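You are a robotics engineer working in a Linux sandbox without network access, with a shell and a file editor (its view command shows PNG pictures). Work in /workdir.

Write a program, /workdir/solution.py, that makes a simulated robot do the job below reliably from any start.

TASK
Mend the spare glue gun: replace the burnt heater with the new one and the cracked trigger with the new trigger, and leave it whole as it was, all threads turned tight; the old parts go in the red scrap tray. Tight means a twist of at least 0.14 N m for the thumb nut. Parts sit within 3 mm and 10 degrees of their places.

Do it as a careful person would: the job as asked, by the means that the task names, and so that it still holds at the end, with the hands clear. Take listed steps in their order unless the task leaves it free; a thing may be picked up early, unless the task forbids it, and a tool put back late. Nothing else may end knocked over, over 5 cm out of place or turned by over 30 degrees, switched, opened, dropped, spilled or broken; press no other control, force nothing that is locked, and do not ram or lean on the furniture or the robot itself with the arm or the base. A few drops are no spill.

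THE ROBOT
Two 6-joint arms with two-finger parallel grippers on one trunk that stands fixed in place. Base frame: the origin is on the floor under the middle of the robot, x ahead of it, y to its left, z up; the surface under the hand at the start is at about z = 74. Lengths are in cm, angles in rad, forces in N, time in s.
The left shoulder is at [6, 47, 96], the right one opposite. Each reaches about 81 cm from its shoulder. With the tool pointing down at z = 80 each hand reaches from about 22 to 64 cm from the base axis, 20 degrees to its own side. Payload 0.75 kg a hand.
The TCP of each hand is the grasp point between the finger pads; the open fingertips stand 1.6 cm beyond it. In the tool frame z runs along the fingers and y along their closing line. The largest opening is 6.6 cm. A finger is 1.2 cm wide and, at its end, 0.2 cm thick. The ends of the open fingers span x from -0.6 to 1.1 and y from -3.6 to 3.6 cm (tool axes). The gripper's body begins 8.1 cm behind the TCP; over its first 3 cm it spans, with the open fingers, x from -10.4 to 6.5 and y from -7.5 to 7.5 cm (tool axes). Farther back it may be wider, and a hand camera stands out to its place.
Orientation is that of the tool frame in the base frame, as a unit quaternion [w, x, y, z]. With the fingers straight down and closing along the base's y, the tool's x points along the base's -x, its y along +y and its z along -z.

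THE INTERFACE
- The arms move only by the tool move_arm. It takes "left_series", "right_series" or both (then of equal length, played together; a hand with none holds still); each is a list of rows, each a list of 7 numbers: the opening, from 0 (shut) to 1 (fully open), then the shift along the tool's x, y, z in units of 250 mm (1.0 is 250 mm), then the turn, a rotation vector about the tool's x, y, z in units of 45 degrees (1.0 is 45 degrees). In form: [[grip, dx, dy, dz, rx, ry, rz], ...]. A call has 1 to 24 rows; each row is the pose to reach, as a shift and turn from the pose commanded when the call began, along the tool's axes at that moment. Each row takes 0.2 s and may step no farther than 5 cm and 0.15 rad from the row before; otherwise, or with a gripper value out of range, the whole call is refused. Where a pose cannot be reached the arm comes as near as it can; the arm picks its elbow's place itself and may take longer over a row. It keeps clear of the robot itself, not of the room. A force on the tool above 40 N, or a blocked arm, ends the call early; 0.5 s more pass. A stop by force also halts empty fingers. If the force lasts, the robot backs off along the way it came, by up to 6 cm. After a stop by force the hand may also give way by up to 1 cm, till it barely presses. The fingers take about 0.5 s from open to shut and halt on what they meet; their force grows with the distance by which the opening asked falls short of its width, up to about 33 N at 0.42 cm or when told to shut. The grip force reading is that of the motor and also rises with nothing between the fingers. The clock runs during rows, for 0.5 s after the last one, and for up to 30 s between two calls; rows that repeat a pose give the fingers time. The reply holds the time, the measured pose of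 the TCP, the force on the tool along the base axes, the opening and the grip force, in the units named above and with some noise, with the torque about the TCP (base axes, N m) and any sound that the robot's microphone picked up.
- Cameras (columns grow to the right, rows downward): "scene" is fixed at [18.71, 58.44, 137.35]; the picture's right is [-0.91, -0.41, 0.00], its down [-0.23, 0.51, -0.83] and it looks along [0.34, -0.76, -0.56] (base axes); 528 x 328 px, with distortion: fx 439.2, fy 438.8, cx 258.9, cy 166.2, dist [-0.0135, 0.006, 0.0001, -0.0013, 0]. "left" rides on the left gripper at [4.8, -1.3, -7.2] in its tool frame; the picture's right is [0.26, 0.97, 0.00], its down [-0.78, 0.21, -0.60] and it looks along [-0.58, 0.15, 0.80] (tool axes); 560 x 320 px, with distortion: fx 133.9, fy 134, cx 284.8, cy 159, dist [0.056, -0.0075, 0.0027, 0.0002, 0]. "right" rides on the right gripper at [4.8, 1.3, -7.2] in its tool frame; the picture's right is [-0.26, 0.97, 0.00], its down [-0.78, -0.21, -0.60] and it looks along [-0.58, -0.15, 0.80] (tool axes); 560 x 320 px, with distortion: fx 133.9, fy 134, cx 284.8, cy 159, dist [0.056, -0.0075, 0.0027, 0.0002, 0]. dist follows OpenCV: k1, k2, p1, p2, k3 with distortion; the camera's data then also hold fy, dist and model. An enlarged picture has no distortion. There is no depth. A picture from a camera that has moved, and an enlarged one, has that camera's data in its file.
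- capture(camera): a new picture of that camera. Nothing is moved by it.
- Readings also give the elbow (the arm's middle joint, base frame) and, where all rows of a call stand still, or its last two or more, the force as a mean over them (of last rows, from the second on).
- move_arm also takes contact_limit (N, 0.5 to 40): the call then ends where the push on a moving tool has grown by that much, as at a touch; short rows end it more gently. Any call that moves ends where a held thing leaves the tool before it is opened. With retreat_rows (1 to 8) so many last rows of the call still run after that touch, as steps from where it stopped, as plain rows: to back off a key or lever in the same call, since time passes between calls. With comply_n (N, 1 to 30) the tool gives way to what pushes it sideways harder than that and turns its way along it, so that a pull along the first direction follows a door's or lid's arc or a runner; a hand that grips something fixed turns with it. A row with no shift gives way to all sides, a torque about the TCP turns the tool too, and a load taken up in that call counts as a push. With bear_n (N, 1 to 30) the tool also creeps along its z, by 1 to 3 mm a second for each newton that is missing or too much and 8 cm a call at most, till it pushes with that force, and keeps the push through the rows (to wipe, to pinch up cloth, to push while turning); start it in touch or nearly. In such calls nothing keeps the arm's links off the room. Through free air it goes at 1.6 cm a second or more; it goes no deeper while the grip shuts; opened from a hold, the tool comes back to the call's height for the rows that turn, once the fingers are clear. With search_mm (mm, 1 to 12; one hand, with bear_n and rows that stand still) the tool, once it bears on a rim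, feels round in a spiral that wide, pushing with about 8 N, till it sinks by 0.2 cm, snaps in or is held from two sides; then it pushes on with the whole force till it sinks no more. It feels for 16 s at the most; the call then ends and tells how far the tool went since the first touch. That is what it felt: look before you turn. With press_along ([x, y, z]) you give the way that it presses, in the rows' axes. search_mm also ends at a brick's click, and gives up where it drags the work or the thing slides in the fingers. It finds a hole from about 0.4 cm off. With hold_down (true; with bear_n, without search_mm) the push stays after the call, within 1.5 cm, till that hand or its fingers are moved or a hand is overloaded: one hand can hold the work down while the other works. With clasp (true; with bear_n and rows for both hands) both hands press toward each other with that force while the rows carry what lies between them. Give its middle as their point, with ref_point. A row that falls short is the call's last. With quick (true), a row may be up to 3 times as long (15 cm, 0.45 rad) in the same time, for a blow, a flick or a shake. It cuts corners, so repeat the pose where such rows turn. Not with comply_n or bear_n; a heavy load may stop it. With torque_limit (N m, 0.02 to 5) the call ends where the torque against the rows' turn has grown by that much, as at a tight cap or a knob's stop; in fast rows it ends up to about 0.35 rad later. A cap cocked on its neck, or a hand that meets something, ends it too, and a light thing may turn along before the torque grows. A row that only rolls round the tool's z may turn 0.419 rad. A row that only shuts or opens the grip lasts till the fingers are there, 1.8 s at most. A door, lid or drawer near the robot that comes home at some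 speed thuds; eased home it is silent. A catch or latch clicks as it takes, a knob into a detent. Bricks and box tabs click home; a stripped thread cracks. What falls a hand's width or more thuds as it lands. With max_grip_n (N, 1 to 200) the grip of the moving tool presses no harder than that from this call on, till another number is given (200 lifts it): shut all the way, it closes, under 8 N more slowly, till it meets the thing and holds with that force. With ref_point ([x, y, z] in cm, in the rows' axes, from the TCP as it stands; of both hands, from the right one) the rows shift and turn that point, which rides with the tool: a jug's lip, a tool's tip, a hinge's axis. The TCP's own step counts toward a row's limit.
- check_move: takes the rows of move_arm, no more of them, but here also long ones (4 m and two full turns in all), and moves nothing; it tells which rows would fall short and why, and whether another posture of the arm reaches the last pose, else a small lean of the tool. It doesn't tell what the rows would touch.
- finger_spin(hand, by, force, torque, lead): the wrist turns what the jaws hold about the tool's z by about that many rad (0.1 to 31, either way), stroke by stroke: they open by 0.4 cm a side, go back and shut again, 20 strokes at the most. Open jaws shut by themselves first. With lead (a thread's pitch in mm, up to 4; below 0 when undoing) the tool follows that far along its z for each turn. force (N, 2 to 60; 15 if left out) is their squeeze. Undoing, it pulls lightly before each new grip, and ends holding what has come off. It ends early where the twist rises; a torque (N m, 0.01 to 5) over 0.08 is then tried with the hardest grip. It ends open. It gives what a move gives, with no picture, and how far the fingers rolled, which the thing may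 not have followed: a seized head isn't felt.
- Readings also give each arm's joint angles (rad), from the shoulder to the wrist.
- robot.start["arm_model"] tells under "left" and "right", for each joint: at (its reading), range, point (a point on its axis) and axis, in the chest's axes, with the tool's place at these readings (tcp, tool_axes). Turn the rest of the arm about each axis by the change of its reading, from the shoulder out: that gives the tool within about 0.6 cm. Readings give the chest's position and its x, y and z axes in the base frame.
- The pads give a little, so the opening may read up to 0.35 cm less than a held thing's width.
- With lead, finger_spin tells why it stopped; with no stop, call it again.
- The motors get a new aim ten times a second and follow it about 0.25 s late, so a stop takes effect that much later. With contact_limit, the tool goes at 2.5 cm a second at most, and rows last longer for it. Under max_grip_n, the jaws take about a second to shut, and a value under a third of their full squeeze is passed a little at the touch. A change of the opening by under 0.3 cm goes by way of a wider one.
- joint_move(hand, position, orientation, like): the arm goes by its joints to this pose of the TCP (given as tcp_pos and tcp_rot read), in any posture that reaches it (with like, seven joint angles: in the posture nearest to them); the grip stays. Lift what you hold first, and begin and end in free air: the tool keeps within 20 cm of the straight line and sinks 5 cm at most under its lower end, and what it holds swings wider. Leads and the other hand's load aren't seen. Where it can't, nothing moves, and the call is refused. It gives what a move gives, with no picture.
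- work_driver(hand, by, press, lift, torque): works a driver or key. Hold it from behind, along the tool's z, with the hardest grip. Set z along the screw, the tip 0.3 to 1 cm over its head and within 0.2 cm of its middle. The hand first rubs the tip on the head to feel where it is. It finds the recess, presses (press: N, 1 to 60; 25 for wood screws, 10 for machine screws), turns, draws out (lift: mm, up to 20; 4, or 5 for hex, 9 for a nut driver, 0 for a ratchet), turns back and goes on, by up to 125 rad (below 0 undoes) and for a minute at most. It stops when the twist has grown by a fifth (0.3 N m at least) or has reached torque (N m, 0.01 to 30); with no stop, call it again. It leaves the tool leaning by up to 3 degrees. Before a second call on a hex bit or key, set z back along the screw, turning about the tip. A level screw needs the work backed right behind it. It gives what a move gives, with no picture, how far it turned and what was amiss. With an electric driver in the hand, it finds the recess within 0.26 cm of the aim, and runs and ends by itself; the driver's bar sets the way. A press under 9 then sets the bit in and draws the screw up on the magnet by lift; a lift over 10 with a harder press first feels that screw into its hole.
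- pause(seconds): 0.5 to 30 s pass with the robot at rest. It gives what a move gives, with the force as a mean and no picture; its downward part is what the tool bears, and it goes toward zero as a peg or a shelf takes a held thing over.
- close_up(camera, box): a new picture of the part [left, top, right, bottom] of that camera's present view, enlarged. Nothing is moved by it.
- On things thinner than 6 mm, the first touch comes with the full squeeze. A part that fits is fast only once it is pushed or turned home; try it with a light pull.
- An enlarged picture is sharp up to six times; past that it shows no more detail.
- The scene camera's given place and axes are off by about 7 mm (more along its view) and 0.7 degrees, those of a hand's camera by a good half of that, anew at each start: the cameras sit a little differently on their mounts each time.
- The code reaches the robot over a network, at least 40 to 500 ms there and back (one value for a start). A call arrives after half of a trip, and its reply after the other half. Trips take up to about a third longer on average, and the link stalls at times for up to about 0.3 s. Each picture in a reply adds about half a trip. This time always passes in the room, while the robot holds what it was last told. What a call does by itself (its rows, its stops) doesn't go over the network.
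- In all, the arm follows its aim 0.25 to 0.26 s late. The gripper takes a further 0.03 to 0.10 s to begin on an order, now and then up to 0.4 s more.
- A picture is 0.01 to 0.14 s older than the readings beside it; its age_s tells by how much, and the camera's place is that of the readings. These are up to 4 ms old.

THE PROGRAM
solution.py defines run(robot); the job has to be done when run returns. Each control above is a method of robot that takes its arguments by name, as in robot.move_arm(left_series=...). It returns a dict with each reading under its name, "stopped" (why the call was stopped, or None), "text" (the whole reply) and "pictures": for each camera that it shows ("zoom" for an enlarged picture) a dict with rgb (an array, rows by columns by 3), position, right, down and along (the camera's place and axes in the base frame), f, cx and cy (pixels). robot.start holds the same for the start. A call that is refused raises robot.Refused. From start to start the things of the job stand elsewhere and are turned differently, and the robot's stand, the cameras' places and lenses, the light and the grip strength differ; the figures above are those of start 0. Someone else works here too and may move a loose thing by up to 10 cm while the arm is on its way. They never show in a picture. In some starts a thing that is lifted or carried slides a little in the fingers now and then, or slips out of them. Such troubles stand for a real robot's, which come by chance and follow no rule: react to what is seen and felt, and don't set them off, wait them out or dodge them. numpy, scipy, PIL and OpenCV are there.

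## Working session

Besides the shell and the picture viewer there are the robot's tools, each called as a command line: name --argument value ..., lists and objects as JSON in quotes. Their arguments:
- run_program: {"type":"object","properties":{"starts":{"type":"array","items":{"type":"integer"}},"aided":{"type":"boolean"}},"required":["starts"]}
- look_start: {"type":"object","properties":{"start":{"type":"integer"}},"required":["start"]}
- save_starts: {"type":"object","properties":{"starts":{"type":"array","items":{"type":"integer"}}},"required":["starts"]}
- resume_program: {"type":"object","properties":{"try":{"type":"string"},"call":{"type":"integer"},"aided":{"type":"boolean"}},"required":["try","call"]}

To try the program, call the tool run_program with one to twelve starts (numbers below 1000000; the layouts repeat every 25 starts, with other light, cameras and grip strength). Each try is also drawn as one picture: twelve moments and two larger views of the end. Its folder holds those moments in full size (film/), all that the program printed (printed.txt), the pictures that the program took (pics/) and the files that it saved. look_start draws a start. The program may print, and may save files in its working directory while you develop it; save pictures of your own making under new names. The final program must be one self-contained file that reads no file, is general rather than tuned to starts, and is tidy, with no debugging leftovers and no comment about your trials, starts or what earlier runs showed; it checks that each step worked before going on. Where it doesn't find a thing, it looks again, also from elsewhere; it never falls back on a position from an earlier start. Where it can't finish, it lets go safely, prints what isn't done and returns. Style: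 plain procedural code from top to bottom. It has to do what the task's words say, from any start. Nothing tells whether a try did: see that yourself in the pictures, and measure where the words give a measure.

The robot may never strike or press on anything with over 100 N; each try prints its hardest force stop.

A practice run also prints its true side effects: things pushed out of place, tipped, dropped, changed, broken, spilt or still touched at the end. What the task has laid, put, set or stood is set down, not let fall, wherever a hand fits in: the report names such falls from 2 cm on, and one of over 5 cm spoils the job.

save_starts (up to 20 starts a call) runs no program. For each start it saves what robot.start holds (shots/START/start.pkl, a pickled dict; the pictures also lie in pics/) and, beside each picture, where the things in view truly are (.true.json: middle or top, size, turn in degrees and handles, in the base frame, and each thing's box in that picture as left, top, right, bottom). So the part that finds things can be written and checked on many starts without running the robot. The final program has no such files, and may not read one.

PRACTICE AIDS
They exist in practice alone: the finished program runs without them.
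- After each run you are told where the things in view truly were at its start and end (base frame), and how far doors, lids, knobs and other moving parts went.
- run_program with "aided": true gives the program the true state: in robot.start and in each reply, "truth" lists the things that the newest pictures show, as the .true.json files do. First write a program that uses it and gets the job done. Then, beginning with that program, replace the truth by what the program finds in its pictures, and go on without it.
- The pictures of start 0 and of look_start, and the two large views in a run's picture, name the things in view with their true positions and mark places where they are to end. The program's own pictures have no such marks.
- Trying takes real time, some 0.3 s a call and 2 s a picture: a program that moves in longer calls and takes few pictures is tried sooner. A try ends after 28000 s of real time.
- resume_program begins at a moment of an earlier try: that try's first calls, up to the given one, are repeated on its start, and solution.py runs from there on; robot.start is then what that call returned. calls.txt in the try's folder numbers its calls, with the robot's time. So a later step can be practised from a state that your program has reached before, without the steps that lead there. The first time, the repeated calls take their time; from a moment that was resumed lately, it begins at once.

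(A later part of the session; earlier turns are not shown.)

View /workdir/runs/051_start283/film.png

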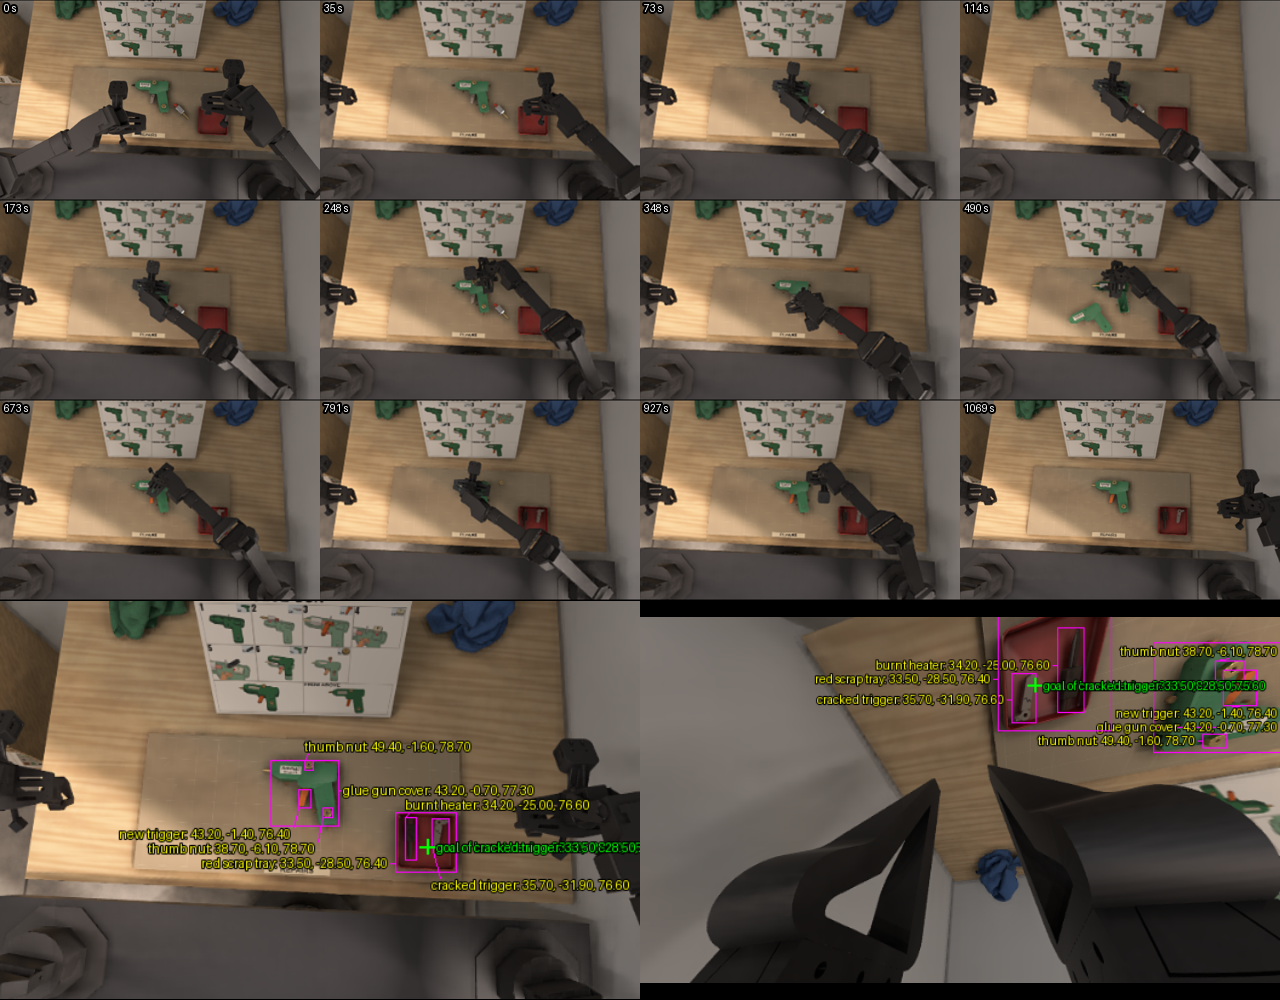

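View /workdir/runs/051_start284/film.png

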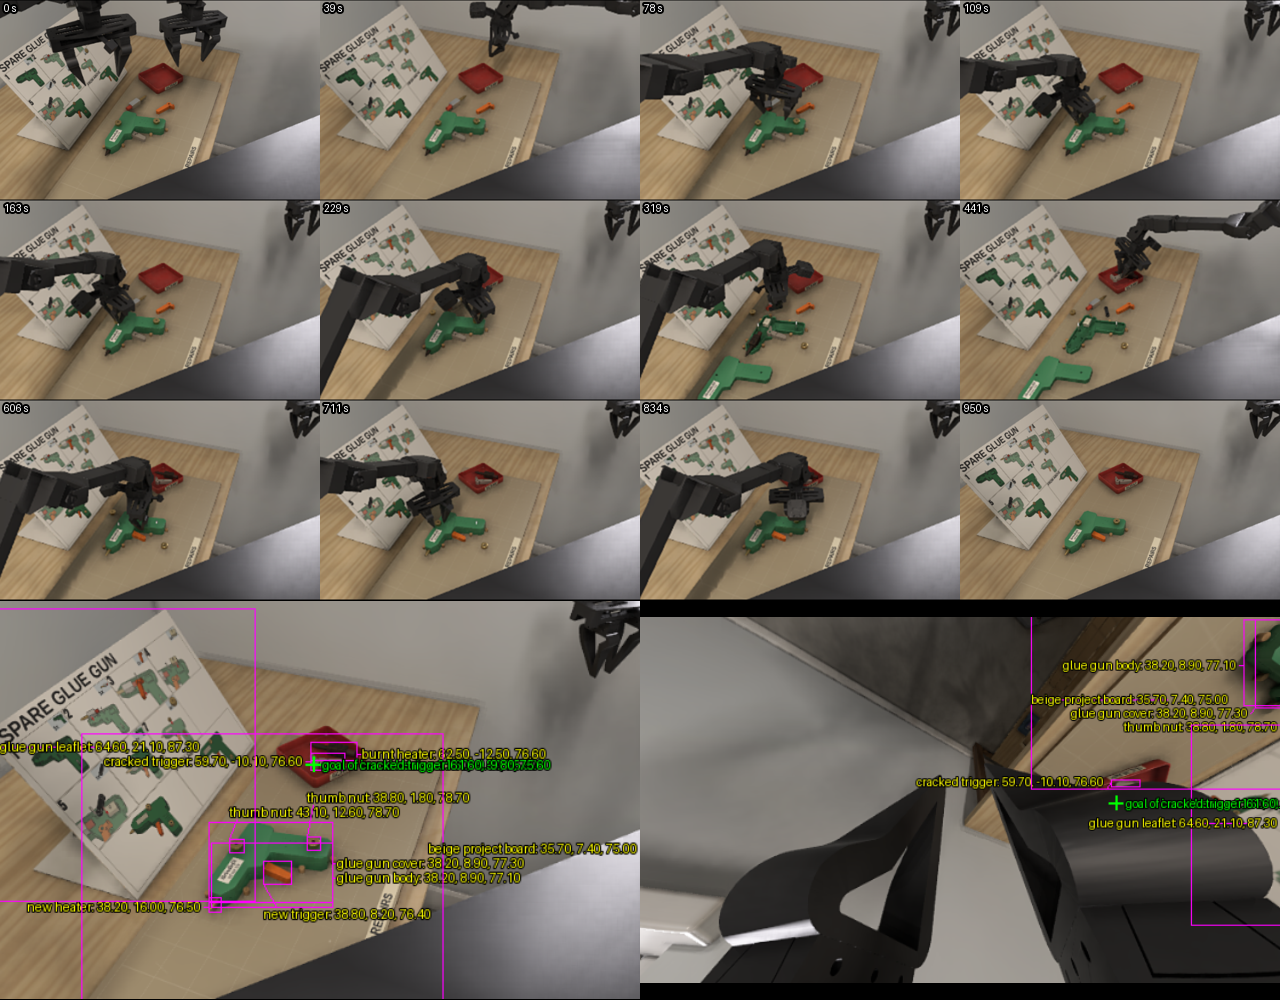

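```bash
cd /workdir; ls runs/051_start283 | head; ls runs/051_start283/pics | wc -l; tail -25 runs/051_start283/calls.txt | cut -c1-260; sed -n 520,1000p solution.py
```

```text
calls.txt
film
film.png
pics
printed.txt
solution.py
294
702 1041.6 s joint_move
703 1042.5 s joint_move
704 1043.5 s joint_move
705 1044.4 s joint_move
706 1045.4 s joint_move
707 1046.3 s joint_move
708 1047.2 s joint_move
709 1052.0 s move_arm
710 1052.1 s close_up
711 1054.4 s move_arm
712 1055.3 s joint_move
713 1056.3 s joint_move
714 1057.2 s joint_move
715 1058.2 s joint_move
716 1059.0 s joint_move
717 1059.8 s joint_move
718 1060.7 s joint_move
719 1061.6 s joint_move
720 1062.4 s joint_move
721 1063.6 s move_arm
722 1063.7 s close_up
723 1064.5 s joint_move
724 1065.4 s joint_move
725 1066.2 s joint_move
726 1069.0 s move_arm
def ways(turns, share=1.0):
    return np.sign(turns) * (np.abs(turns) > share * LEAST_TURN)


def lead(hand, way):
    return hand["drift"] + LEAD.mean(0) + way * (LEAD[1] - LEAD[0]) / 2


def aim_for(hand, q, way):
    """The pose to command so that the joints, turning these ways (-1, 0 or 1), come to rest at q."""
    return inv(hand["base"]) @ forward(hand, q - hand["offsets"] + lead(hand, way))[0]


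def inverse(hand, target, q):
    """The joint angles near q that reach a pose, or None."""
    for _ in range(25):
        M, J = forward(hand, q)
        miss = np.r_[target[:3, 3] - M[:3, 3], rotvec(target[:3, :3] @ M[:3, :3].T)]
        if np.abs(miss).max() < 1e-4:
            return q
        step = np.linalg.lstsq(J, miss, rcond=None)[0]
        q = q + step * min(1.0, 0.6 / np.abs(step).max())
        q[2] = max(q[2], 0.25)
    return None


def turn_between(a, b, axis):
    """The turn about an axis that takes a toward b."""
    across = axis[[1, 2, 0]] * a[[2, 0, 1]] - axis[[2, 0, 1]] * a[[1, 2, 0]]
    return np.arctan2(across @ b, a @ b - (a @ axis) * (b @ axis))


def posture(hand, target):
    """The usual joint angles (elbow up, forearm unrolled) for a pose, or None where it is out of reach."""
    axes, (shoulder, elbow, wrist) = hand["axes"], hand["points"][[1, 2, 4]]
    change = inv(hand["base"]) @ target @ inv(hand["home"])
    upper, fore, reach = elbow - shoulder, wrist - elbow, apply(change, wrist) - shoulder
    bend = (reach @ reach - upper @ upper - fore @ fore) / (2 * norm(upper) * norm(fore))
    if abs(bend) > 0.98:
        return None
    turns = np.zeros(6)
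    turns[0] = turn_between(upper + fore, reach, axes[0])
    bent = turn_between(upper, fore, axes[2])
    turns[2] = np.sign(bent) * np.arccos(bend) - bent
    swing, bending = rot(axes[0] * turns[0]), rot(axes[2] * turns[2])
    turns[1] = turn_between(upper + bending @ fore, swing.T @ reach, axes[1])
    rest = (swing @ rot(axes[1] * turns[1]) @ bending).T @ change[:3, :3]
    bent = turn_between(axes[3], axes[5], axes[4])
    turns[4] = np.sign(bent) * np.arccos(np.clip(axes[3] @ rest @ axes[5], -1, 1)) - bent
    bending = rot(axes[4] * turns[4])
    turns[3] = turn_between(bending @ axes[5], rest @ axes[5], axes[3])
    turns[5] = turn_between(axes[4], (rot(axes[3] * turns[3]) @ bending).T @ rest @ axes[4], axes[5])
    return (hand["zero"] + turns + np.pi) % (2 * np.pi) - np.pi


def margin(hand, target):
    """How far (rad) the joints are from the ends of their useful ranges at a pose; below 0 if out of reach or close to the robot's beam."""
    q = posture(hand, target)
    if q is None:
        return -1.0
    (low, high), q = hand["range"].T, q - hand["offsets"]
    off_beam = (apply(target, BULGES)[:, ::2] - BEAM).max(1).min()
    return min((high - q).min() - 0.05, (q - low).min() - 0.05, (q[2] - 0.45) / 2, (q[4] - 0.3) / 2, 1.3 - abs(q[3]), (off_beam - 1.2) / 25)


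def between(A, B, share):
    return pose(A[:3, 3] + share * (B[:3, 3] - A[:3, 3]), A[:3, :3] @ rot(share * rotvec(inv(A) @ B)))


def at_ease(hand):
    """The aim with which friction holds every joint where it is."""
    return aim_for(hand, hand["joints"], np.zeros(6))


def play(hand, aims, **options):
    """Sends a list of aims, one a row; a new opening comes first, with the arm at ease. Returns the last reply."""
    goals = [(hand["grip"], aim) for aim in aims]
    if hand["grip"] != hand["sent grip"] or not aims:
        goals = [(hand["sent grip"], at_ease(hand)), (hand["grip"], at_ease(hand))] + goals
    last, steps, hand["sent grip"] = hand["aim"], [], hand["grip"]
    for grip, aim in goals:
        D = inv(last) @ aim
        only_rolls = norm(D[:3, 3]) + norm(D[:2, 2]) < 1e-6
        count = int(max(norm(D[:3, 3]) / 4.8, norm(rotvec(D)) / (0.41 if only_rolls else 0.145))) + 1
        steps += [(grip, between(last, aim, (k + 1) / count)) for k in range(count)]
        last = aim
    for first in range(0, len(steps), 24):
        shifts = [(grip, inv(hand["aim"]) @ aim) for grip, aim in steps[first:first + 24]]
        rows = [[float(v) for v in (grip, *D[:3, 3] / 25, *rotvec(D) / (np.pi / 4))] for grip, D in shifts]
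        hand["aim"] = steps[first:first + 24][-1][1]
        reply = note(hand, hand["robot"].move_arm(**{hand["name"] + "_series": rows}, **options))
        if reply["stopped"]:
            break
    return reply


def follow(hand, poses, bearing_down=False, **options):
    """Moves the tool through poses, each joint's aim leading it by its friction. Bearing down, the shoulder never lifts."""
    path = [hand["joints"]]
    for M in poses:
        path.append(inverse(hand, M, path[-1]))
        if path[-1] is None:
            raise Setback("a place is out of the %s hand's reach" % hand["name"])
    aims = []
    for before, q in zip(path, path[1:]):
        way = ways(q - before, 1 / len(poses))
        way[1] = max(way[1], 0.5) if bearing_down else way[1]
        if not aims and way[1] != hand["way"][1]:
            aims.append(aim_for(hand, before, 0.8 * way))
        aims.append(aim_for(hand, q, way))
    reply = play(hand, aims + aims[-1:], **options)
    hand["way"] = way
    return reply


def move(hand, target, step=3.0, **options):
    """Moves the tool in a straight line to a pose."""
    D = inv(hand["at"]) @ target
    count = int(max(norm(D[:3, 3]) / step, norm(rotvec(D)) / 0.13)) + 1
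    return follow(hand, [between(hand["at"], target, (k + 1) / count) for k in range(count)], **options)


def learn(hand, before, aimed):
    """Corrects the leads by those that the joints show after a move through free air."""
    shown, way = aimed - hand["joints"], ways(hand["joints"] - before, 1.5)
    expected = np.where(way != 0, lead(hand, way), np.clip(shown, lead(hand, -1), lead(hand, 1)))
    hand["drift"] = np.clip(hand["drift"] + 0.5 * np.clip(shown - expected, -0.016, 0.016), -0.03, 0.03)


def aim_joints(hand, q, way, free):
    before, aimed, aim = hand["joints"], q + lead(hand, way), aim_for(hand, q, way)
    x, y, z, w = Rotation.from_matrix(aim[:3, :3]).as_quat()
    like = np.insert(aimed - hand["offsets"], 2, 0)
    hand["way"] = way
    try:
        reply = hand["robot"].joint_move(hand=hand["name"], position=aim[:3, 3].tolist(), orientation=[w, x, y, z], like=like.tolist())
    except hand["robot"].Refused:
        return play(hand, [aim, aim])
    hand["aim"] = aim
    note(hand, reply)
    if free and not reply["stopped"] and hand["push"] < TOUCH:
        learn(hand, before, aimed)
    return reply


def miss_of(hand, target):
    """How far the fingertips are beside, and above, where they would be with the tool at a pose."""
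    miss = apply(hand["at"], (0, 0, TIP)) - apply(target, (0, 0, TIP))
    return norm(miss[:2]), miss[2]


def check_arrival(hand, target, limit):
    """Where the hand has stayed far beside its goal, stops it from pushing on."""
    if miss_of(hand, target)[0] > limit:
        aim_joints(hand, hand["joints"], np.zeros(6), False)
        raise Setback("the %s hand didn't get where it was sent" % hand["name"])


def glide(hand, target, free=True, straight=False):
    """A short, exact move. A straight one first takes up the shoulder's friction; a free one teaches the leads."""
    goal = inverse(hand, target, hand["joints"])
    if goal is None:
        raise Setback("a place is out of the %s hand's reach" % hand["name"])
    way = ways(goal - hand["joints"])
    if straight and way[1] and way[1] != hand["way"][1]:
        aim_joints(hand, hand["joints"], 0.7 * way * (np.arange(6) == 1), False)
    reply = aim_joints(hand, goal, way, free)
    check_arrival(hand, target, 1.8)
    return reply


def settle(hand, target, beside, above, tries):
    """Glides until the readings show a pose within these limits. Returns whether they do."""
    for attempt in range(tries + 1):
        miss = miss_of(hand, target)
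        if miss[0] < beside and abs(miss[1]) < above and norm(rotvec(inv(hand["at"]) @ target)) < 0.012 + 0.1 * beside:
            return True
        if attempt == tries or (attempt and hand["push"] > 2 * TOUCH):
            return False
        glide(hand, target)


def lowest(hand, M):
    """The height of the lowest point of the fingertips and of what they hold, with the tool at M."""
    tips = level(rect(-0.2, 0.9, -hand["opening"] / 2, hand["opening"] / 2), TIP)
    points = np.vstack([tips, apply(hand["holds"]["held"], hand["holds"]["dots"])]) if hand["holds"] else tips
    return apply(M, points)[:, 2].min()


def at_height(hand, M, height):
    """The pose M, raised if need be so that nothing of the hand or its load is below a height."""
    return raised(M, max(0.0, height - lowest(hand, M)))


def travel(hand, target):
    """Goes to a pose through free air, the joints turning evenly and the lowest point rising or sinking evenly."""
    goal = posture(hand, target)
    goal = None if goal is None else inverse(hand, target, goal)
    if goal is None:
        raise Setback("a place is out of the %s hand's reach" % hand["name"])
    start, aims, hand["drift"] = hand["joints"].copy(), [], 0.5 * hand["drift"]
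    heights = lowest(hand, hand["at"]), lowest(hand, target)
    roll = np.degrees(goal[5] - start[5] - goal[0] + start[0])
    if abs(roll) > 30 and abs(start[5] + np.radians(roll)) < 3.0 and tilt_of(hand["at"]) > (178 if hand["holds"] else 168):
        count = int(abs(roll) / 23) + 1
        sense = np.sign(hand["axes"][5] @ hand["home"][:3, 2])
        aims = [at_ease(hand) @ flat(yaw=sense * roll * (k + 1) / count) for k in range(count)]
        start[5] += np.radians(roll)
    D = inv(forward(hand, start)[0]) @ target
    count = int(max(norm(D[:3, 3]) / 4.0, norm(rotvec(D)) / 0.125, abs(goal[5] - start[5]) / 0.3)) + 1
    before = start
    for share in np.arange(1, count + 1) / count:
        q = start + (goal - start) * share
        M = forward(hand, q)[0]
        even = inverse(hand, raised(M, heights[0] + share * (heights[1] - heights[0]) - lowest(hand, M)), q)
        q = q if even is None else even
        way, before = ways(q - before, 1 / count), q
        aims.append(aim_for(hand, q, way))
    reply = play(hand, aims + aims[-1:])
    hand["way"] = way
    if reply["stopped"]:
        raise Setback("the %s hand was stopped on its way" % hand["name"])
    check_arrival(hand, target, 3.5)


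def ask_opening(hand, width):
    """The fingers go to this opening before the next move."""
    hand["grip"] = float(np.clip(width / FULL_OPENING, 0, 1))
    if hand["grip"] != hand["sent grip"]:
        hand["way"] = np.zeros(6)


def set_opening(hand, width, **options):
    ask_opening(hand, width)
    return play(hand, [], **options)


def tool_down(yaw, lean=0.0, toward=0.0):
    """The tool's axes, pointing down with the camera on the side opposite to yaw, and leaning in a direction (degrees)."""
    a = np.radians(toward)
    return rot(np.radians(lean) * np.array([np.sin(a), -np.cos(a), 0])) @ rot([0, 0, np.radians(yaw)]) @ DOWN


def distance(hand, point):
    return norm(np.asarray(point)[:2] - hand["points"][1, :2])


def bearing(hand, point):
    d = np.asarray(point)[:2] - hand["points"][1, :2]
    return np.degrees(np.arctan2(d[1], d[0]))


# ---------------------------------------------------------------- hand cameras

def finger_triangles(opening):
    return np.vstack([moved(FINGER_BULK, pose((0, s * opening / 2, 0), np.diag([1, s, 1.0])))["tris"] for s in (1, -1)])


def placed(hand, pic):
    """Adds to a picture of a hand camera where the tool, the camera and the fingers are."""
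    pic["tool"], pic["pose"] = hand["at"], hand["at"] @ hand["mount"]
    pic["fingers"] = apply(inv(hand["mount"]), finger_triangles(hand["opening"]))
    return pic


def close_view(hand, points):
    """An enlarged picture that just holds these points."""
    height, width = hand["lens"]["rgb"].shape[:2]
    uv = pixels(hand["lens"], apply(inv(hand["at"] @ hand["mount"]), points))
    low, high = np.clip(uv.min(0), 0, (width, height)), np.clip(uv.max(0), 0, (width, height))
    half = np.array([width, height]) / 2 * np.clip(((high - low) / (width, height)).max(), 1 / 6, 0.7)
    middle = np.clip((low + high) / 2, half, (width, height) - half)
    box = [int(round(v)) for v in (*(middle - half), *(middle + half))]
    return placed(hand, hand["robot"].close_up(camera=hand["name"], box=box)["pictures"]["zoom"])


def around(point, radius):
    return np.asarray(point) + radius * np.vstack([np.eye(3), -np.eye(3)])


def find_mount(hand):
    """Finds where the camera truly sits, from the open fingers in its picture."""
    pair = join(*[moved(FINGER, pose((0, s * hand["opening"] / 2, 0), np.diag([1, s, 1.0]))) for s in (1, -1)])
    pic = close_view(hand, apply(hand["at"], [(x, y, z) for x in (-1.5, 1.5) for y in (-4.6, 4.6) for z in (0, 2.4)]))
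    pic["fingers"] = pic["fingers"][:0]
    tries = [fit([pic], pair, pic["tool"] @ pose((0, 0, z)), (0.6, 0.6, 0.6, 0.3, 0.3, 0.3), span=1.2, reach=16) for z in (-0.3, 0.4, 1.1)]
    tool, score = max(tries, key=lambda t: t[1])
    if score > 0.55:
        hand["mount"] = inv(tool) @ pic["pose"]
    return score > 0.55


def true_up(hand, views, guess, height):
    """Finds the joints' offsets and the camera's place from views (joint angles, pose in the camera's axes) of a level thing near a height.

    Returns the thing's pose and how far the views still disagree (cm)."""
    def misses(x):
        thing, mount = inv(flat(*x[12:])), nudged(np.eye(4), x[6:12]) @ hand["mount"]
        gaps = [thing @ forward(hand, q + x[:6])[0] @ mount @ seen for q, seen in views]
        gaps = [np.r_[D[:3, 3] / 0.04, rotvec(D) / 0.003] for D in gaps]
        return np.r_[np.concatenate(gaps), x[:6] / [0.002, 0.05, 0.05, 0.05, 0.05, 0.05], x[6:12] / [0.05, 0.03, 0.15, 0.005, 0.005, 0.005],
                     (x[14] - height) / 0.15]

    result = least_squares(misses, np.r_[np.zeros(12), guess[:3, 3], yaw_of(guess)], x_scale="jac", loss="soft_l1", f_scale=2.0)
    hand["offsets"] = hand["offsets"] + result.x[:6]
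    hand["mount"] = nudged(np.eye(4), result.x[6:12]) @ hand["mount"]
    locate(hand, hand["read"])
    return flat(*result.x[12:]), 0.04 * np.sqrt(np.mean(result.fun[:6 * len(views)] ** 2))


# ---------------------------------------------------------------- things and where they are

# Colours, as ranges of red, blue and light against the bench's beige (logarithms).
COLOURS = {"green": ((-9, -0.35), (-9, 9), (-1.3, 9)), "red": ((0.4, 9), (-0.3, 9), (-9, 9)), "orange": ((0.22, 0.9), (-9, -0.13), (-9, 9)),
           "brass": ((-0.15, 0.3), (-9, -0.2), (-9, 9)), "dark": ((-0.3, 0.35), (-0.2, 9), (-9, -0.5))}
# Tilts (degrees): up to the first a thing is taken to lie level; past the second it is laid flat before use.
LEVEL, ASKEW = 9, 15
ANYHOW = (0.5, 0.5, 0.5, 10, 10, 10)


def new_thing(job, name, kind, on=None, seat=None, **more):
    """A thing of the job. One that is on another moves with it; one without a pose has not been found yet."""
    thing = {"turns": (0,), "rolls": (0,), "seen": SEEN, "in": 0.3, "cramped": 0, "tried": (), **KINDS[kind],
             "name": name, "kind": kind, "on": on, "lost": on is None, **more}
    thing["pose"] = None if on is None else on["pose"] @ (SEATS[kind] if seat is None else seat)
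    thing["dots"] = dots_on(thing["shape"], 0.35)
    job["things"].append(thing)
    return thing


def middle_of(thing, M=None):
    return apply(thing["pose"] if M is None else M, (thing["dots"].min(0) + thing["dots"].max(0)) / 2)


def levelled(thing, M):
    return flat(*middle_of(thing, M), yaw_of(M)) @ pose(-middle_of(thing, np.eye(4)))


def shift(job, thing, M):
    for other in job["things"]:
        if other["on"] is thing:
            other["pose"] = M @ inv(thing["pose"]) @ other["pose"]
    thing["pose"] = M


def known(job, *but):
    return [thing for thing in job["things"] if not thing["lost"] and not any(thing is other for other in but)]


def outside_of(job, thing):
    """The shape that a thing shows, and the things near it that may hide it. The gun's body shows together with its cover."""
    lids = [other for other in known(job) if other["on"] is thing and other["kind"] == "cover"]
    shape = join(thing["shape"], *[moved(lid["shape"], inv(thing["pose"]) @ lid["pose"]) for lid in lids])
    near = [other for other in known(job, thing, *lids) if thing["pose"] is not None and norm(middle_of(other) - middle_of(thing)) < 16]
    return shape, [(other["shape"], other["pose"]) for other in near]


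def refit(job, pics, thing, spread, span=0.0, turn=0.0, reach=9):
    """Corrects a thing's pose by the pictures, if they show it. Returns how well they do."""
    shape, others = outside_of(job, thing)
    M, score = fit(pics, shape, thing["pose"], spread, span, turn, others, reach)
    if score > SEEN:
        shift(job, thing, M)
    return score


def hues(pic):
    if "hues" not in pic:
        r, g, b = np.moveaxis(np.log(cv2.GaussianBlur(pic["rgb"].astype(np.float32), (0, 0), 1.0) + 4), 2, 0)
        values = np.dstack([r - g, b - g, g])
        beige = (g > np.percentile(g, 40)) & (r - g > -0.1) & (r - g < 0.45) & (b - g < 0)
        pic["hues"] = values - np.median(values[beige] if beige.any() else values[0], axis=0)
    return pic["hues"]


def coloured(pic, colour):
    """Which pixels have a colour, the fingers aside."""
    low, high = np.array(COLOURS[colour]).T
    mask = ((hues(pic) > low) & (hues(pic) < high)).all(2).astype(np.uint8)
    for corners in np.clip(pixels(pic, pic["fingers"]), -4000, 4000).astype(np.int32):
        cv2.fillConvexPoly(mask, corners, 0)
    return cv2.morphologyEx(mask, cv2.MORPH_OPEN, np.ones((3, 3), np.uint8))


def on_plane(pic, uv, height):
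    rays = np.c_[(uv - (pic["cx"], pic["cy"])) / pic["f"], np.ones(len(uv))] @ pic["pose"][:3, :3].T
    return pic["pose"][:3, 3] + rays * (height - pic["pose"][2, 3]) / np.minimum(rays[:, 2:], -0.2)


def over(thing, point, spare=0.0):
    """Whether a point lies over the gun's body or its cover."""
    return cv2.pointPolygonTest(OUTLINE.astype(np.float32), apply(inv(thing["pose"]), point)[:2].tolist(), True) > -spare


def on_ground(job, pic, uv, thing):
    """Where pixels that show a thing lie, be it on the cover, on the board or on the bench beside the board."""
    for cover in known(job, thing):
        if cover["kind"] == "cover" and thing["area"] < 50:
            points = on_plane(pic, uv, cover["pose"][2, 3] + 1.6 + thing["spot"][2])
            if over(cover, points.mean(0)):
                return points
    points = on_plane(pic, uv, job["floor"] + thing["spot"][2])
    if job["gun"]["lost"] or (np.abs(apply(inv(job["gun"]["pose"]), points.mean(0)) - BOARD_MIDDLE)[:2] < BOARD_HALF).all():
        return points
    return on_plane(pic, uv, job["floor"] - BOARD + thing["spot"][2])


def patches(job, pic, thing):
    """The middles of the patches of a thing's colour and size in a picture, likeliest first."""
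    if not thing["colour"]:
        return []
    labels, found = cv2.connectedComponents(coloured(pic, thing["colour"]))[1], []
    for label in np.flatnonzero(np.bincount(labels.ravel())[1:] > 30) + 1:
        points = on_ground(job, pic, np.argwhere(labels == label)[:, ::-1], thing)
        depth = apply(inv(pic["pose"]), points)[:, 2]
        areas = depth ** 3 / pic["f"] ** 2 / (pic["pose"][2, 3] - points[:, 2])
        size = np.log(areas.sum() / thing["area"])
        if -1.0 < size < 1.0:
            found.append((abs(size), np.average(points, 0, areas)))
    return [point for _, point in sorted(found, key=lambda patch: patch[0])[:3]]


def in_view(pic, thing, M):
    """The share of a thing that lies in the picture and not behind the fingers."""
    points = apply(inv(pic["pose"]) @ M, thing["dots"][::len(thing["dots"]) // 100 + 1])
    return (in_picture(pic, pixels(pic, points)) & ~hidden(points, pic["fingers"])).mean()


def search(job, pic, thing, points, slopes=(np.zeros(3),)):
    """The pose that suits a picture best, with the thing's spot near one of the points, turned anyhow and sloping in one of these ways."""
    shape = GUN if thing["kind"] == "body" else thing["shape"]
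    blockers, tries = blockers_in(pic, []), []
    span = 2.0 if thing["area"] > 50 else 1.2
    for point in points:
        for slope in slopes:
            for yaw in range(0, 360 if slope.any() else 360 // len(thing["turns"]), 24):
                M = flat(*point, yaw) @ pose(R=rot(np.radians(slope))) @ pose(-np.array(thing["spot"]))
                tries.append(rough_fit(pic, shape, M, span, 12, blockers, 70))
    spread = ANYHOW if len(slopes) > 1 else (0.5, 0.5, 0.8, 2, 2, 5)
    tries = [fit([pic], shape, M, spread, reach=14) for M, _ in sorted(tries, key=lambda t: -t[1])[:2 + len(slopes)]]
    return max([(M, score * in_view(pic, thing, M) ** 0.5) for M, score in tries], key=lambda t: t[1], default=(None, 0.0))


# ---------------------------------------------------------------- looking with the hands

CARRY = 4.8
LOOKOUTS = [(42, -4), (38, -26), (54, -24), (54, -4), (30, -8), (44, -42), (36, 14), (52, 16), (62, -38), (28, -38), (40, 32)]
SLOPES = [np.zeros(3)] + [25 * heading(a) for a in (0, 90, 180, 270)]
ON_EDGE = [np.array([0, 90, 0]), np.array([0, -90, 0]), np.array([90, 0, 0])]


def rise(hand, job, height=CARRY + 0.6):
    """Lifts the hand, with its load, straight up to a height over the board; a stretched arm draws it in a little."""
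    lift = job["floor"] + height - lowest(hand, hand["at"])
    target = raised(hand["at"], max(lift, 0))
    for _ in range(5):
        if inverse(hand, target, hand["joints"]) is None:
            target = pose(-0.4 * heading(bearing(hand, target[:3, 3]))) @ target
    if lift > 3:
        move(hand, target)
    elif lift > 0.25:
        glide(hand, target, straight=True)


def rest(hand, job):
    """Takes a hand out of the way, to its own side."""
    if not hand["resting"]:
        rise(hand, job, 9)
        travel(hand, pose((36, 42 * hand["side"], job["floor"] + 25), tool_down(0)))
        hand["resting"] = True


def take_turn(hand, job):
    """Makes room for one hand to work. At its first turn it learns where it truly is."""
    for other in job["hands"]:
        if other is not hand:
            rest(other, job)
    hand["resting"] = False
    if not hand["trued"] and not job["gun"]["lost"]:
        study_gun(hand, job)
```

run_program --starts '[285,286,287,288,289]'

```text
start 285: the program ran to its end; ended at 1505 s after 767 calls; force stops 0; side effects: none; picture: runs/052_start285/film.png
truly, at the start (base frame, cm): new heater middle [52.4, -20.0, 76.2], turned 34.0 degrees; new trigger middle [31.5, -13.7, 76.2], turned -100.0 degrees; glue gun cover middle [43.2, -0.7, 77.3], turned -90.0 degrees; thumb nut middle [49.4, -1.5, 78.7], turned -90.0 degrees; thumb nut middle [38.8, -6.2, 78.7], turned -90.0 degrees; burnt heater middle [48.2, 4.4, 76.5], turned -90.0 degrees; cracked trigger middle [43.2, -1.6, 76.4], turned -90.0 degrees; red scrap tray top [33.5, -28.5, 75.6], turned 90.0 degrees; red scrap tray middle [33.5, -28.5, 76.4], turned -90.0 degrees; beige project board middle [40.5, 0.0, 75.0], turned -90.0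 degrees; glue gun body middle [43.2, -0.8, 77.1], turned -90.0 degrees; glue gun leaflet middle [72.3, -0.8, 87.3], turned -91.0 degrees
truly, at the end (base frame, cm): new heater middle [48.3, 4.3, 76.5], turned -91.0 degrees; new trigger middle [43.2, -1.7, 76.4], turned -89.0 degrees; glue gun cover middle [43.2, -0.7, 77.3], turned -91.0 degrees; thumb nut middle [49.4, -1.6, 78.7], turned -57.0 degrees; thumb nut middle [38.7, -6.1, 78.7], turned 105.0 degrees; burnt heater middle [34.1, -24.9, 76.6], turned 0.0 degrees; cracked trigger middle [35.6, -31.8, 76.6], turned -91.0 degrees; red scrap tray top [33.5, -28.5, 75.6], turned 90.0 degrees; red scrap tray middle [33.5, -28.5, 76.4], turned -90.0 degrees
The glue gun is mended.

start 286: the program ran to its end; ended at 1150 s after 809 calls; force stops 0; side effects: none; picture: runs/052_start286/film.png
truly, at the start (base frame, cm): new heater middle [43.4, -11.5, 76.2], turned 80.0 degrees; new trigger middle [48.1, -36.4, 75.0], turned 6.0 degrees; glue gun cover middle [33.3, -5.7, 77.3], turned -90.0 degrees; thumb nut middle [39.4, -6.5, 78.7], turned -90.0 degrees; thumb nut middle [28.8, -11.2, 78.7], turned -90.0 degrees; burnt heater middle [38.2, -0.6, 76.5], turned -90.0 degrees; cracked trigger middle [33.2, -6.6, 76.4], turned -90.0 degrees; red scrap tray top [33.2, -29.4, 75.6], turned -14.0 degrees; glue gun body middle [33.3, -5.7, 77.1], turned -90.0 degrees; beige project board middle [30.5, -5.0, 75.0], turned -90.0 degrees; glue gun leaflet middle [59.8, 4.8, 87.3], turned -91.0 degrees; red scrap tray middle [33.2, -29.4, 76.4], turned 166.0 degrees
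truly, at the end (base frame, cm): new heater middle [38.3, -0.6, 76.5], turned -91.0 degrees; new trigger middle [33.2, -6.5, 76.4], turned -93.0 degrees; glue gun cover middle [33.2, -5.7, 77.3], turned -91.0 degrees; thumb nut middle [39.4, -6.5, 78.7], turned 90.0 degrees; thumb nut middle [28.7, -11.1, 78.7], turned 96.0 degrees; burnt heater middle [33.4, -25.5, 76.6], turned 166.0 degrees; cracked trigger middle [36.9, -31.8, 76.6], turned 16.0 degrees; red scrap tray top [33.3, -29.4, 75.6], turned -14.0 degrees; red scrap tray middle [33.3, -29.4, 76.4], turned 166.0 degrees; glue gun body middle [33.3, -5.7, 77.1], turned -91.0 degrees
Again: the fingers don't get round the new trigger
Again: the cover doesn't go into its seat
The glue gun is mended.

start 287: the program ran to its end; ended at 1111 s after 680 calls; force stops 0; side effects: none; picture: runs/052_start287/film.png
truly, at the start (base frame, cm): new heater middle [46.3, -21.2, 76.2], turned -109.0 degrees; new trigger middle [57.9, -29.1, 75.6], turned -172.0 degrees; glue gun cover middle [43.3, -0.7, 77.3], turned -90.0 degrees; thumb nut middle [49.4, -1.5, 78.7], turned -90.0 degrees; thumb nut middle [38.8, -6.2, 78.7], turned -90.0 degrees; burnt heater middle [48.2, 4.4, 76.5], turned -90.0 degrees; cracked trigger middle [43.2, -1.6, 76.4], turned -90.0 degrees; red scrap tray top [32.8, -24.1, 75.6], turned 80.0 degrees; red scrap tray middle [32.8, -24.1, 76.4], turned -100.0 degrees; beige project board middle [40.5, 0.0, 75.0], turned -90.0 degrees; glue gun body middle [43.3, -0.7, 77.1], turned -90.0 degrees; glue gun leaflet middle [72.1, 0.2, 87.3], turned -81.0 degrees
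truly, at the end (base frame, cm): new heater middle [48.3, 4.4, 76.5], turned -91.0 degrees; new trigger middle [43.2, -1.5, 76.4], turned -93.0 degrees; glue gun cover middle [43.2, -0.7, 77.3], turned -91.0 degrees; thumb nut middle [49.4, -1.5, 78.7], turned 15.0 degrees; thumb nut middle [38.8, -6.1, 78.7], turned 109.0 degrees; burnt heater middle [34.2, -20.6, 76.6], turned -10.0 degrees; cracked trigger middle [34.3, -27.8, 76.6], turned -100.0 degrees; red scrap tray top [32.8, -24.0, 75.6], turned 80.0 degrees; red scrap tray middle [32.8, -24.0, 76.4], turned -100.0 degrees
Again: the fingers don't get round the upper nut
The glue gun is mended.

start 288: the program ran to its end; ended at 476 s after 267 calls; force stops 0; side effects: none; picture: runs/052_start288/film.png
truly, at the start (base frame, cm): new heater middle [32.5, -11.4, 76.2], turned -83.0 degrees; new trigger middle [54.3, 5.7, 76.2], turned -175.0 degrees; glue gun cover middle [43.3, -0.7, 77.3], turned -90.0 degrees; thumb nut middle [49.4, -1.5, 78.7], turned -90.0 degrees; thumb nut middle [38.8, -6.2, 78.7], turned -90.0 degrees; burnt heater middle [48.2, 4.4, 76.5], turned -90.0 degrees; cracked trigger middle [43.2, -1.6, 76.4], turned -90.0 degrees; red scrap tray top [33.5, -28.5, 75.6], turned 90.0 degrees; beige project board middle [40.5, 0.0, 75.0], turned -90.0 degrees; glue gun body middle [43.3, -0.7, 77.1], turned -90.0 degrees; red scrap tray middle [33.5, -28.5, 76.4], turned -90.0 degrees; glue gun leaflet middle [71.9, -2.9, 87.3], turned -88.0 degrees
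truly, at the end (base frame, cm): new heater middle [32.5, -11.4, 76.2], turned -83.0 degrees; new trigger middle [54.3, 5.7, 76.2], turned -175.0 degrees; glue gun cover middle [43.4, -0.5, 77.9], turned -89.0 degrees; thumb nut middle [51.9, -3.1, 75.8], turned 148.0 degrees; thumb nut middle [39.2, -6.0, 79.6], turned -89.0 degrees; burnt heater middle [48.3, 4.7, 76.7], turned -89.0 degrees; cracked trigger middle [43.4, -1.6, 77.0], turned -84.0 degrees; red scrap tray top [33.5, -28.5, 75.6], turned 90.0 degrees; red scrap tray middle [33.5, -28.5, 76.4], turned -90.0 degrees
Again: the fingers missed the upper nut
Stopped: the upper nut isn't to be seen.
Not done: take off the upper nut, take off the lower nut, take off the cover, take off the link, scrap the burnt heater, scrap the cracked trigger, put in the new heater, put in the new trigger, put back the link, put back the cover, do up the upper nut, do up the lower nut

start 289: the program ran to its end; ended at 876 s after 627 calls; force stops 0; side effects: none; picture: runs/052_start289/film.png
truly, at the start (base frame, cm): new heater middle [45.8, -34.3, 76.2], turned 179.0 degrees; new trigger middle [49.6, -27.8, 76.2], turned -171.0 degrees; glue gun cover middle [38.2, -0.7, 77.3], turned -90.0 degrees; thumb nut middle [44.4, -1.5, 78.7], turned -90.0 degrees; thumb nut middle [33.8, -6.2, 78.7], turned -90.0 degrees; burnt heater middle [43.2, 4.4, 76.5], turned -90.0 degrees; cracked trigger middle [38.2, -1.6, 76.4], turned -90.0 degrees; red scrap tray top [34.1, -19.6, 75.6], turned 105.0 degrees; beige project board middle [35.5, 0.0, 75.0], turned -90.0 degrees; red scrap tray middle [34.1, -19.6, 76.4], turned -75.0 degrees; glue gun body middle [38.2, -0.8, 77.1], turned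 -90.0 degrees; glue gun leaflet middle [66.1, -5.8, 87.3], turned -99.0 degrees
truly, at the end (base frame, cm): new heater middle [43.2, 4.3, 76.5], turned -91.0 degrees; new trigger middle [38.2, -1.6, 76.4], turned -92.0 degrees; glue gun cover middle [38.2, -0.7, 77.3], turned -91.0 degrees; thumb nut middle [44.4, -1.6, 78.7], turned 62.0 degrees; thumb nut middle [33.7, -6.1, 78.7], turned 94.0 degrees; burnt heater middle [33.8, -16.0, 76.6], turned 16.0 degrees; cracked trigger middle [37.0, -22.3, 76.6], turned -74.0 degrees; red scrap tray top [34.1, -19.6, 75.6], turned 105.0 degrees; red scrap tray middle [34.1, -19.6, 76.4], turned -75.0 degrees
The glue gun is mended.
```

View /workdir/runs/052_start288/film.png

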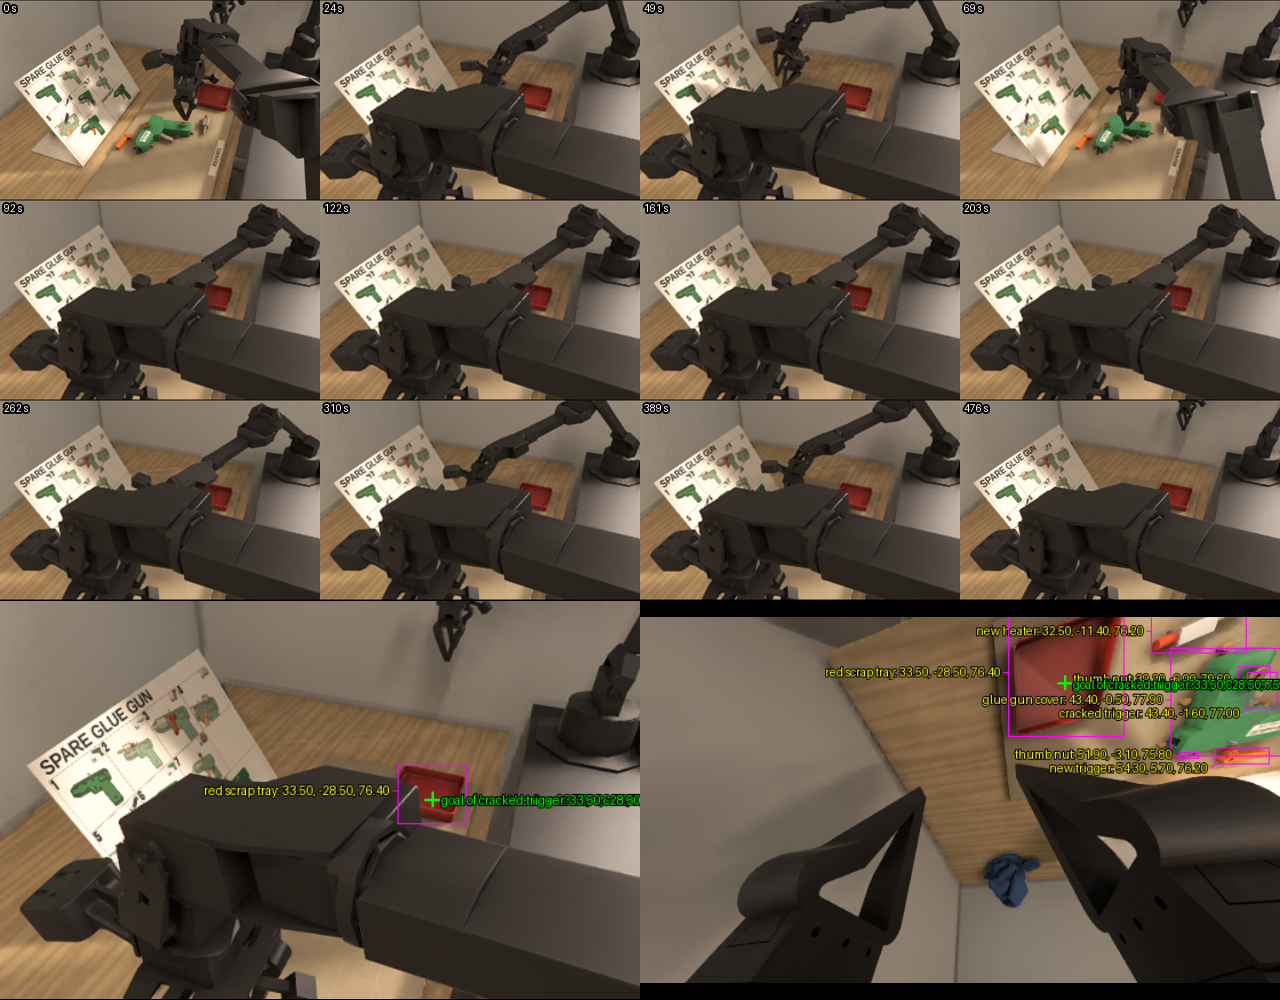

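```bash
cd /workdir; cp solution.py sol_v4_run.py; cat runs/052_start288/printed.txt; ls runs/052_start288/pics | grep png | tr '\n' ' '; echo; awk '{printf "%s:%s:%s  ", $1,$2,$4} END{print ""}' runs/052_start288/calls.txt | sed 's/joint_move/j/g; s/move_arm/m/g; s/close_up/C/g'
```

```text
Again: the fingers missed the upper nut
Stopped: the upper nut isn't to be seen.
Not done: take off the upper nut, take off the lower nut, take off the cover, take off the link, scrap the burnt heater, scrap the cracked trigger, put in the new heater, put in the new trigger, put back the link, put back the cover, do up the upper nut, do up the lower nut
000_left.png 000_right.png 000_scene.png 004_zoom.png 006_zoom.png 009_zoom.png 011_zoom.png 012_zoom.png 015_zoom.png 017_zoom.png 020_zoom.png 022_zoom.png 025_zoom.png 027_zoom.png 029_zoom.png 032_zoom.png 034_zoom.png 037_zoom.png 039_zoom.png 042_zoom.png 046_zoom.png 047_zoom.png 049_zoom.png 052_zoom.png 054_zoom.png 057_zoom.png 059_zoom.png 062_zoom.png 064_zoom.png 072_zoom.png 073_zoom.png 078_zoom.png 082_zoom.png 087_zoom.png 091_zoom.png 098_zoom.png 103_zoom.png 108_zoom.png 113_zoom.png 118_zoom.png 123_zoom.png 128_zoom.png 132_zoom.png 137_zoom.png 142_zoom.png 147_zoom.png 151_zoom.png 156_zoom.png 161_zoom.png 165_zoom.png 169_zoom.png 174_zoom.png 177_zoom.png 179_zoom.png 184_zoom.png 192_zoom.png 194_zoom.png 196_zoom.png 198_zoom.png 200_zoom.png 202_zoom.png 206_zoom.png 209_zoom.png 214_zoom.png 216_zoom.png 220_zoom.png 222_zoom.png 224_zoom.png 227_zoom.png 230_zoom.png 232_zoom.png 235_zoom.png 237_zoom.png 239_zoom.png 241_zoom.png 243_zoom.png 245_zoom.png 248_zoom.png 253_zoom.png 255_zoom.png 257_zoom.png 260_zoom.png 263_zoom.png 266_zoom.png 269_zoom.png 271_zoom.png 273_zoom.png 275_zoom.png 278_zoom.png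 280_zoom.png 282_zoom.png 284_zoom.png 287_zoom.png 289_zoom.png 291_zoom.png 295_zoom.png 297_zoom.png 300_zoom.png 303_zoom.png 305_zoom.png 307_zoom.png 
1:3.1:m  2:6.2:m  3:6.3:C  4:8.8:m  5:8.9:C  6:12.3:m  7:12.4:C  8:14.4:m  9:14.5:C  10:14.7:C  11:17.3:m  12:17.4:C  13:20.1:m  14:20.2:C  15:24.0:m  16:24.0:C  17:27.2:m  18:27.2:C  19:30.1:m  20:30.2:C  21:32.8:m  22:32.9:C  23:34.9:m  24:34.9:C  25:37.2:m  26:37.3:C  27:40.4:m  28:40.5:C  29:42.9:m  30:43.0:C  31:46.8:m  32:46.8:C  33:48.7:m  34:48.7:C  35:52.1:m  36:56.1:m  37:56.2:C  38:56.3:C  39:59.1:m  40:59.1:C  41:61.9:m  42:61.9:C  43:65.7:m  44:65.8:C  45:69.0:m  46:69.0:C  47:71.9:m  48:72.0:C  49:74.2:m  50:74.3:C  51:77.3:m  52:77.4:C  53:78.5:j  54:79.3:j  55:82.4:m  56:86.8:m  57:87.6:j  58:87.6:C  59:87.8:C  60:88.7:j  61:89.5:j  62:91.8:m  63:91.8:C  64:96.5:m  65:100.9:m  66:101.0:C  67:101.9:j  68:106.5:m  69:110.9:m  70:110.9:C  71:115.8:m  72:120.2:m  73:120.3:C  74:121.2:j  75:122.0:j  76:126.7:m  77:131.1:m  78:131.1:C  79:132.1:j  80:136.9:m  81:141.3:m  82:141.3:C  83:142.2:j  84:146.9:m  85:151.3:m  86:151.3:C  87:152.2:j  88:157.0:m  89:161.4:m  90:161.5:C  91:162.4:j  92:167.2:m  93:171.6:m  94:171.7:C  95:172.6:j  96:177.2:m  97:181.6:m  98:181.7:C  99:182.6:j  100:187.2:m  101:191.6:m  102:191.7:C  103:192.6:j  104:197.2:m  105:201.6:m  106:201.6:C  107:202.6:j  108:207.3:m  109:211.7:m  110:211.8:C  111:212.7:j  112:217.5:m  113:221.9:m  114:221.9:C  115:222.8:j  116:227.6:m  117:232.0:m  118:232.1:C  119:233.0:j  120:237.8:m  121:242.2:m  122:242.3:C  123:243.2:j  124:247.8:m  125:252.2:m  126:252.3:C  127:253.2:j  128:257.8:m  129:262.0:m  130:262.1:C  131:263.0:j  132:267.6:m  133:272.0:m  134:272.1:C  135:276.8:m  136:281.0:m  137:281.1:C  138:282.0:j  139:282.8:j  140:283.6:j  141:288.4:m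  142:288.5:C  143:289.4:j  144:290.1:j  145:290.2:C  146:291.1:j  147:291.1:C  148:292.0:j  149:292.8:j  150:297.2:m  151:297.3:C  152:298.2:j  153:303.2:m  154:304.5:m  155:305.3:j  156:306.1:j  157:310.0:m  158:310.1:C  159:311.9:m  160:312.0:C  161:313.9:m  162:313.9:C  163:315.8:m  164:315.8:C  165:317.7:m  166:317.8:C  167:319.9:m  168:319.9:C  169:324.0:m  170:327.4:m  171:327.5:C  172:330.9:m  173:334.1:m  174:334.2:C  175:335.1:j  176:335.9:j  177:338.9:m  178:342.1:m  179:342.2:C  180:344.2:m  181:344.3:C  182:348.2:m  183:350.6:m  184:350.7:C  185:352.7:m  186:352.8:C  187:355.1:m  188:355.1:C  189:357.8:m  190:359.3:m  191:359.4:C  192:361.1:m  193:363.7:m  194:363.7:C  195:365.6:m  196:365.6:C  197:367.5:m  198:367.5:C  199:371.9:m  200:371.9:C  201:375.5:m  202:375.5:C  203:379.0:m  204:379.0:C  205:382.5:m  206:382.6:C  207:386.3:m  208:386.3:C  209:389.4:m  210:389.4:C  211:390.3:j  212:391.2:j  213:394.2:m  214:396.8:m  215:396.9:C  216:398.7:m  217:398.8:C  218:400.8:m  219:400.9:C  220:404.7:m  221:408.3:m  222:408.4:C  223:410.2:m  224:410.3:C  225:413.5:m  226:415.9:m  227:416.0:C  228:418.4:m  229:422.1:m  230:422.2:C  231:424.0:m  232:424.1:C  233:425.9:m  234:426.0:C  235:430.4:m  236:430.5:C  237:432.2:m  238:432.2:C  239:434.1:m  240:434.1:C  241:436.0:m  242:436.1:C  243:437.9:m  244:438.0:C  245:441.0:m  246:445.0:m  247:445.1:C  248:446.9:m  249:447.0:C  250:449.0:m  251:449.1:C  252:453.5:m  253:456.7:m  254:456.8:C  255:458.6:m  256:458.7:C  257:460.5:m  258:463.3:m  259:463.4:C  260:466.2:m  261:469.6:m  262:469.7:C  263:471.5:m  264:471.6:C  265:473.4:m  266:473.5:C  267:475.7:m  
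```

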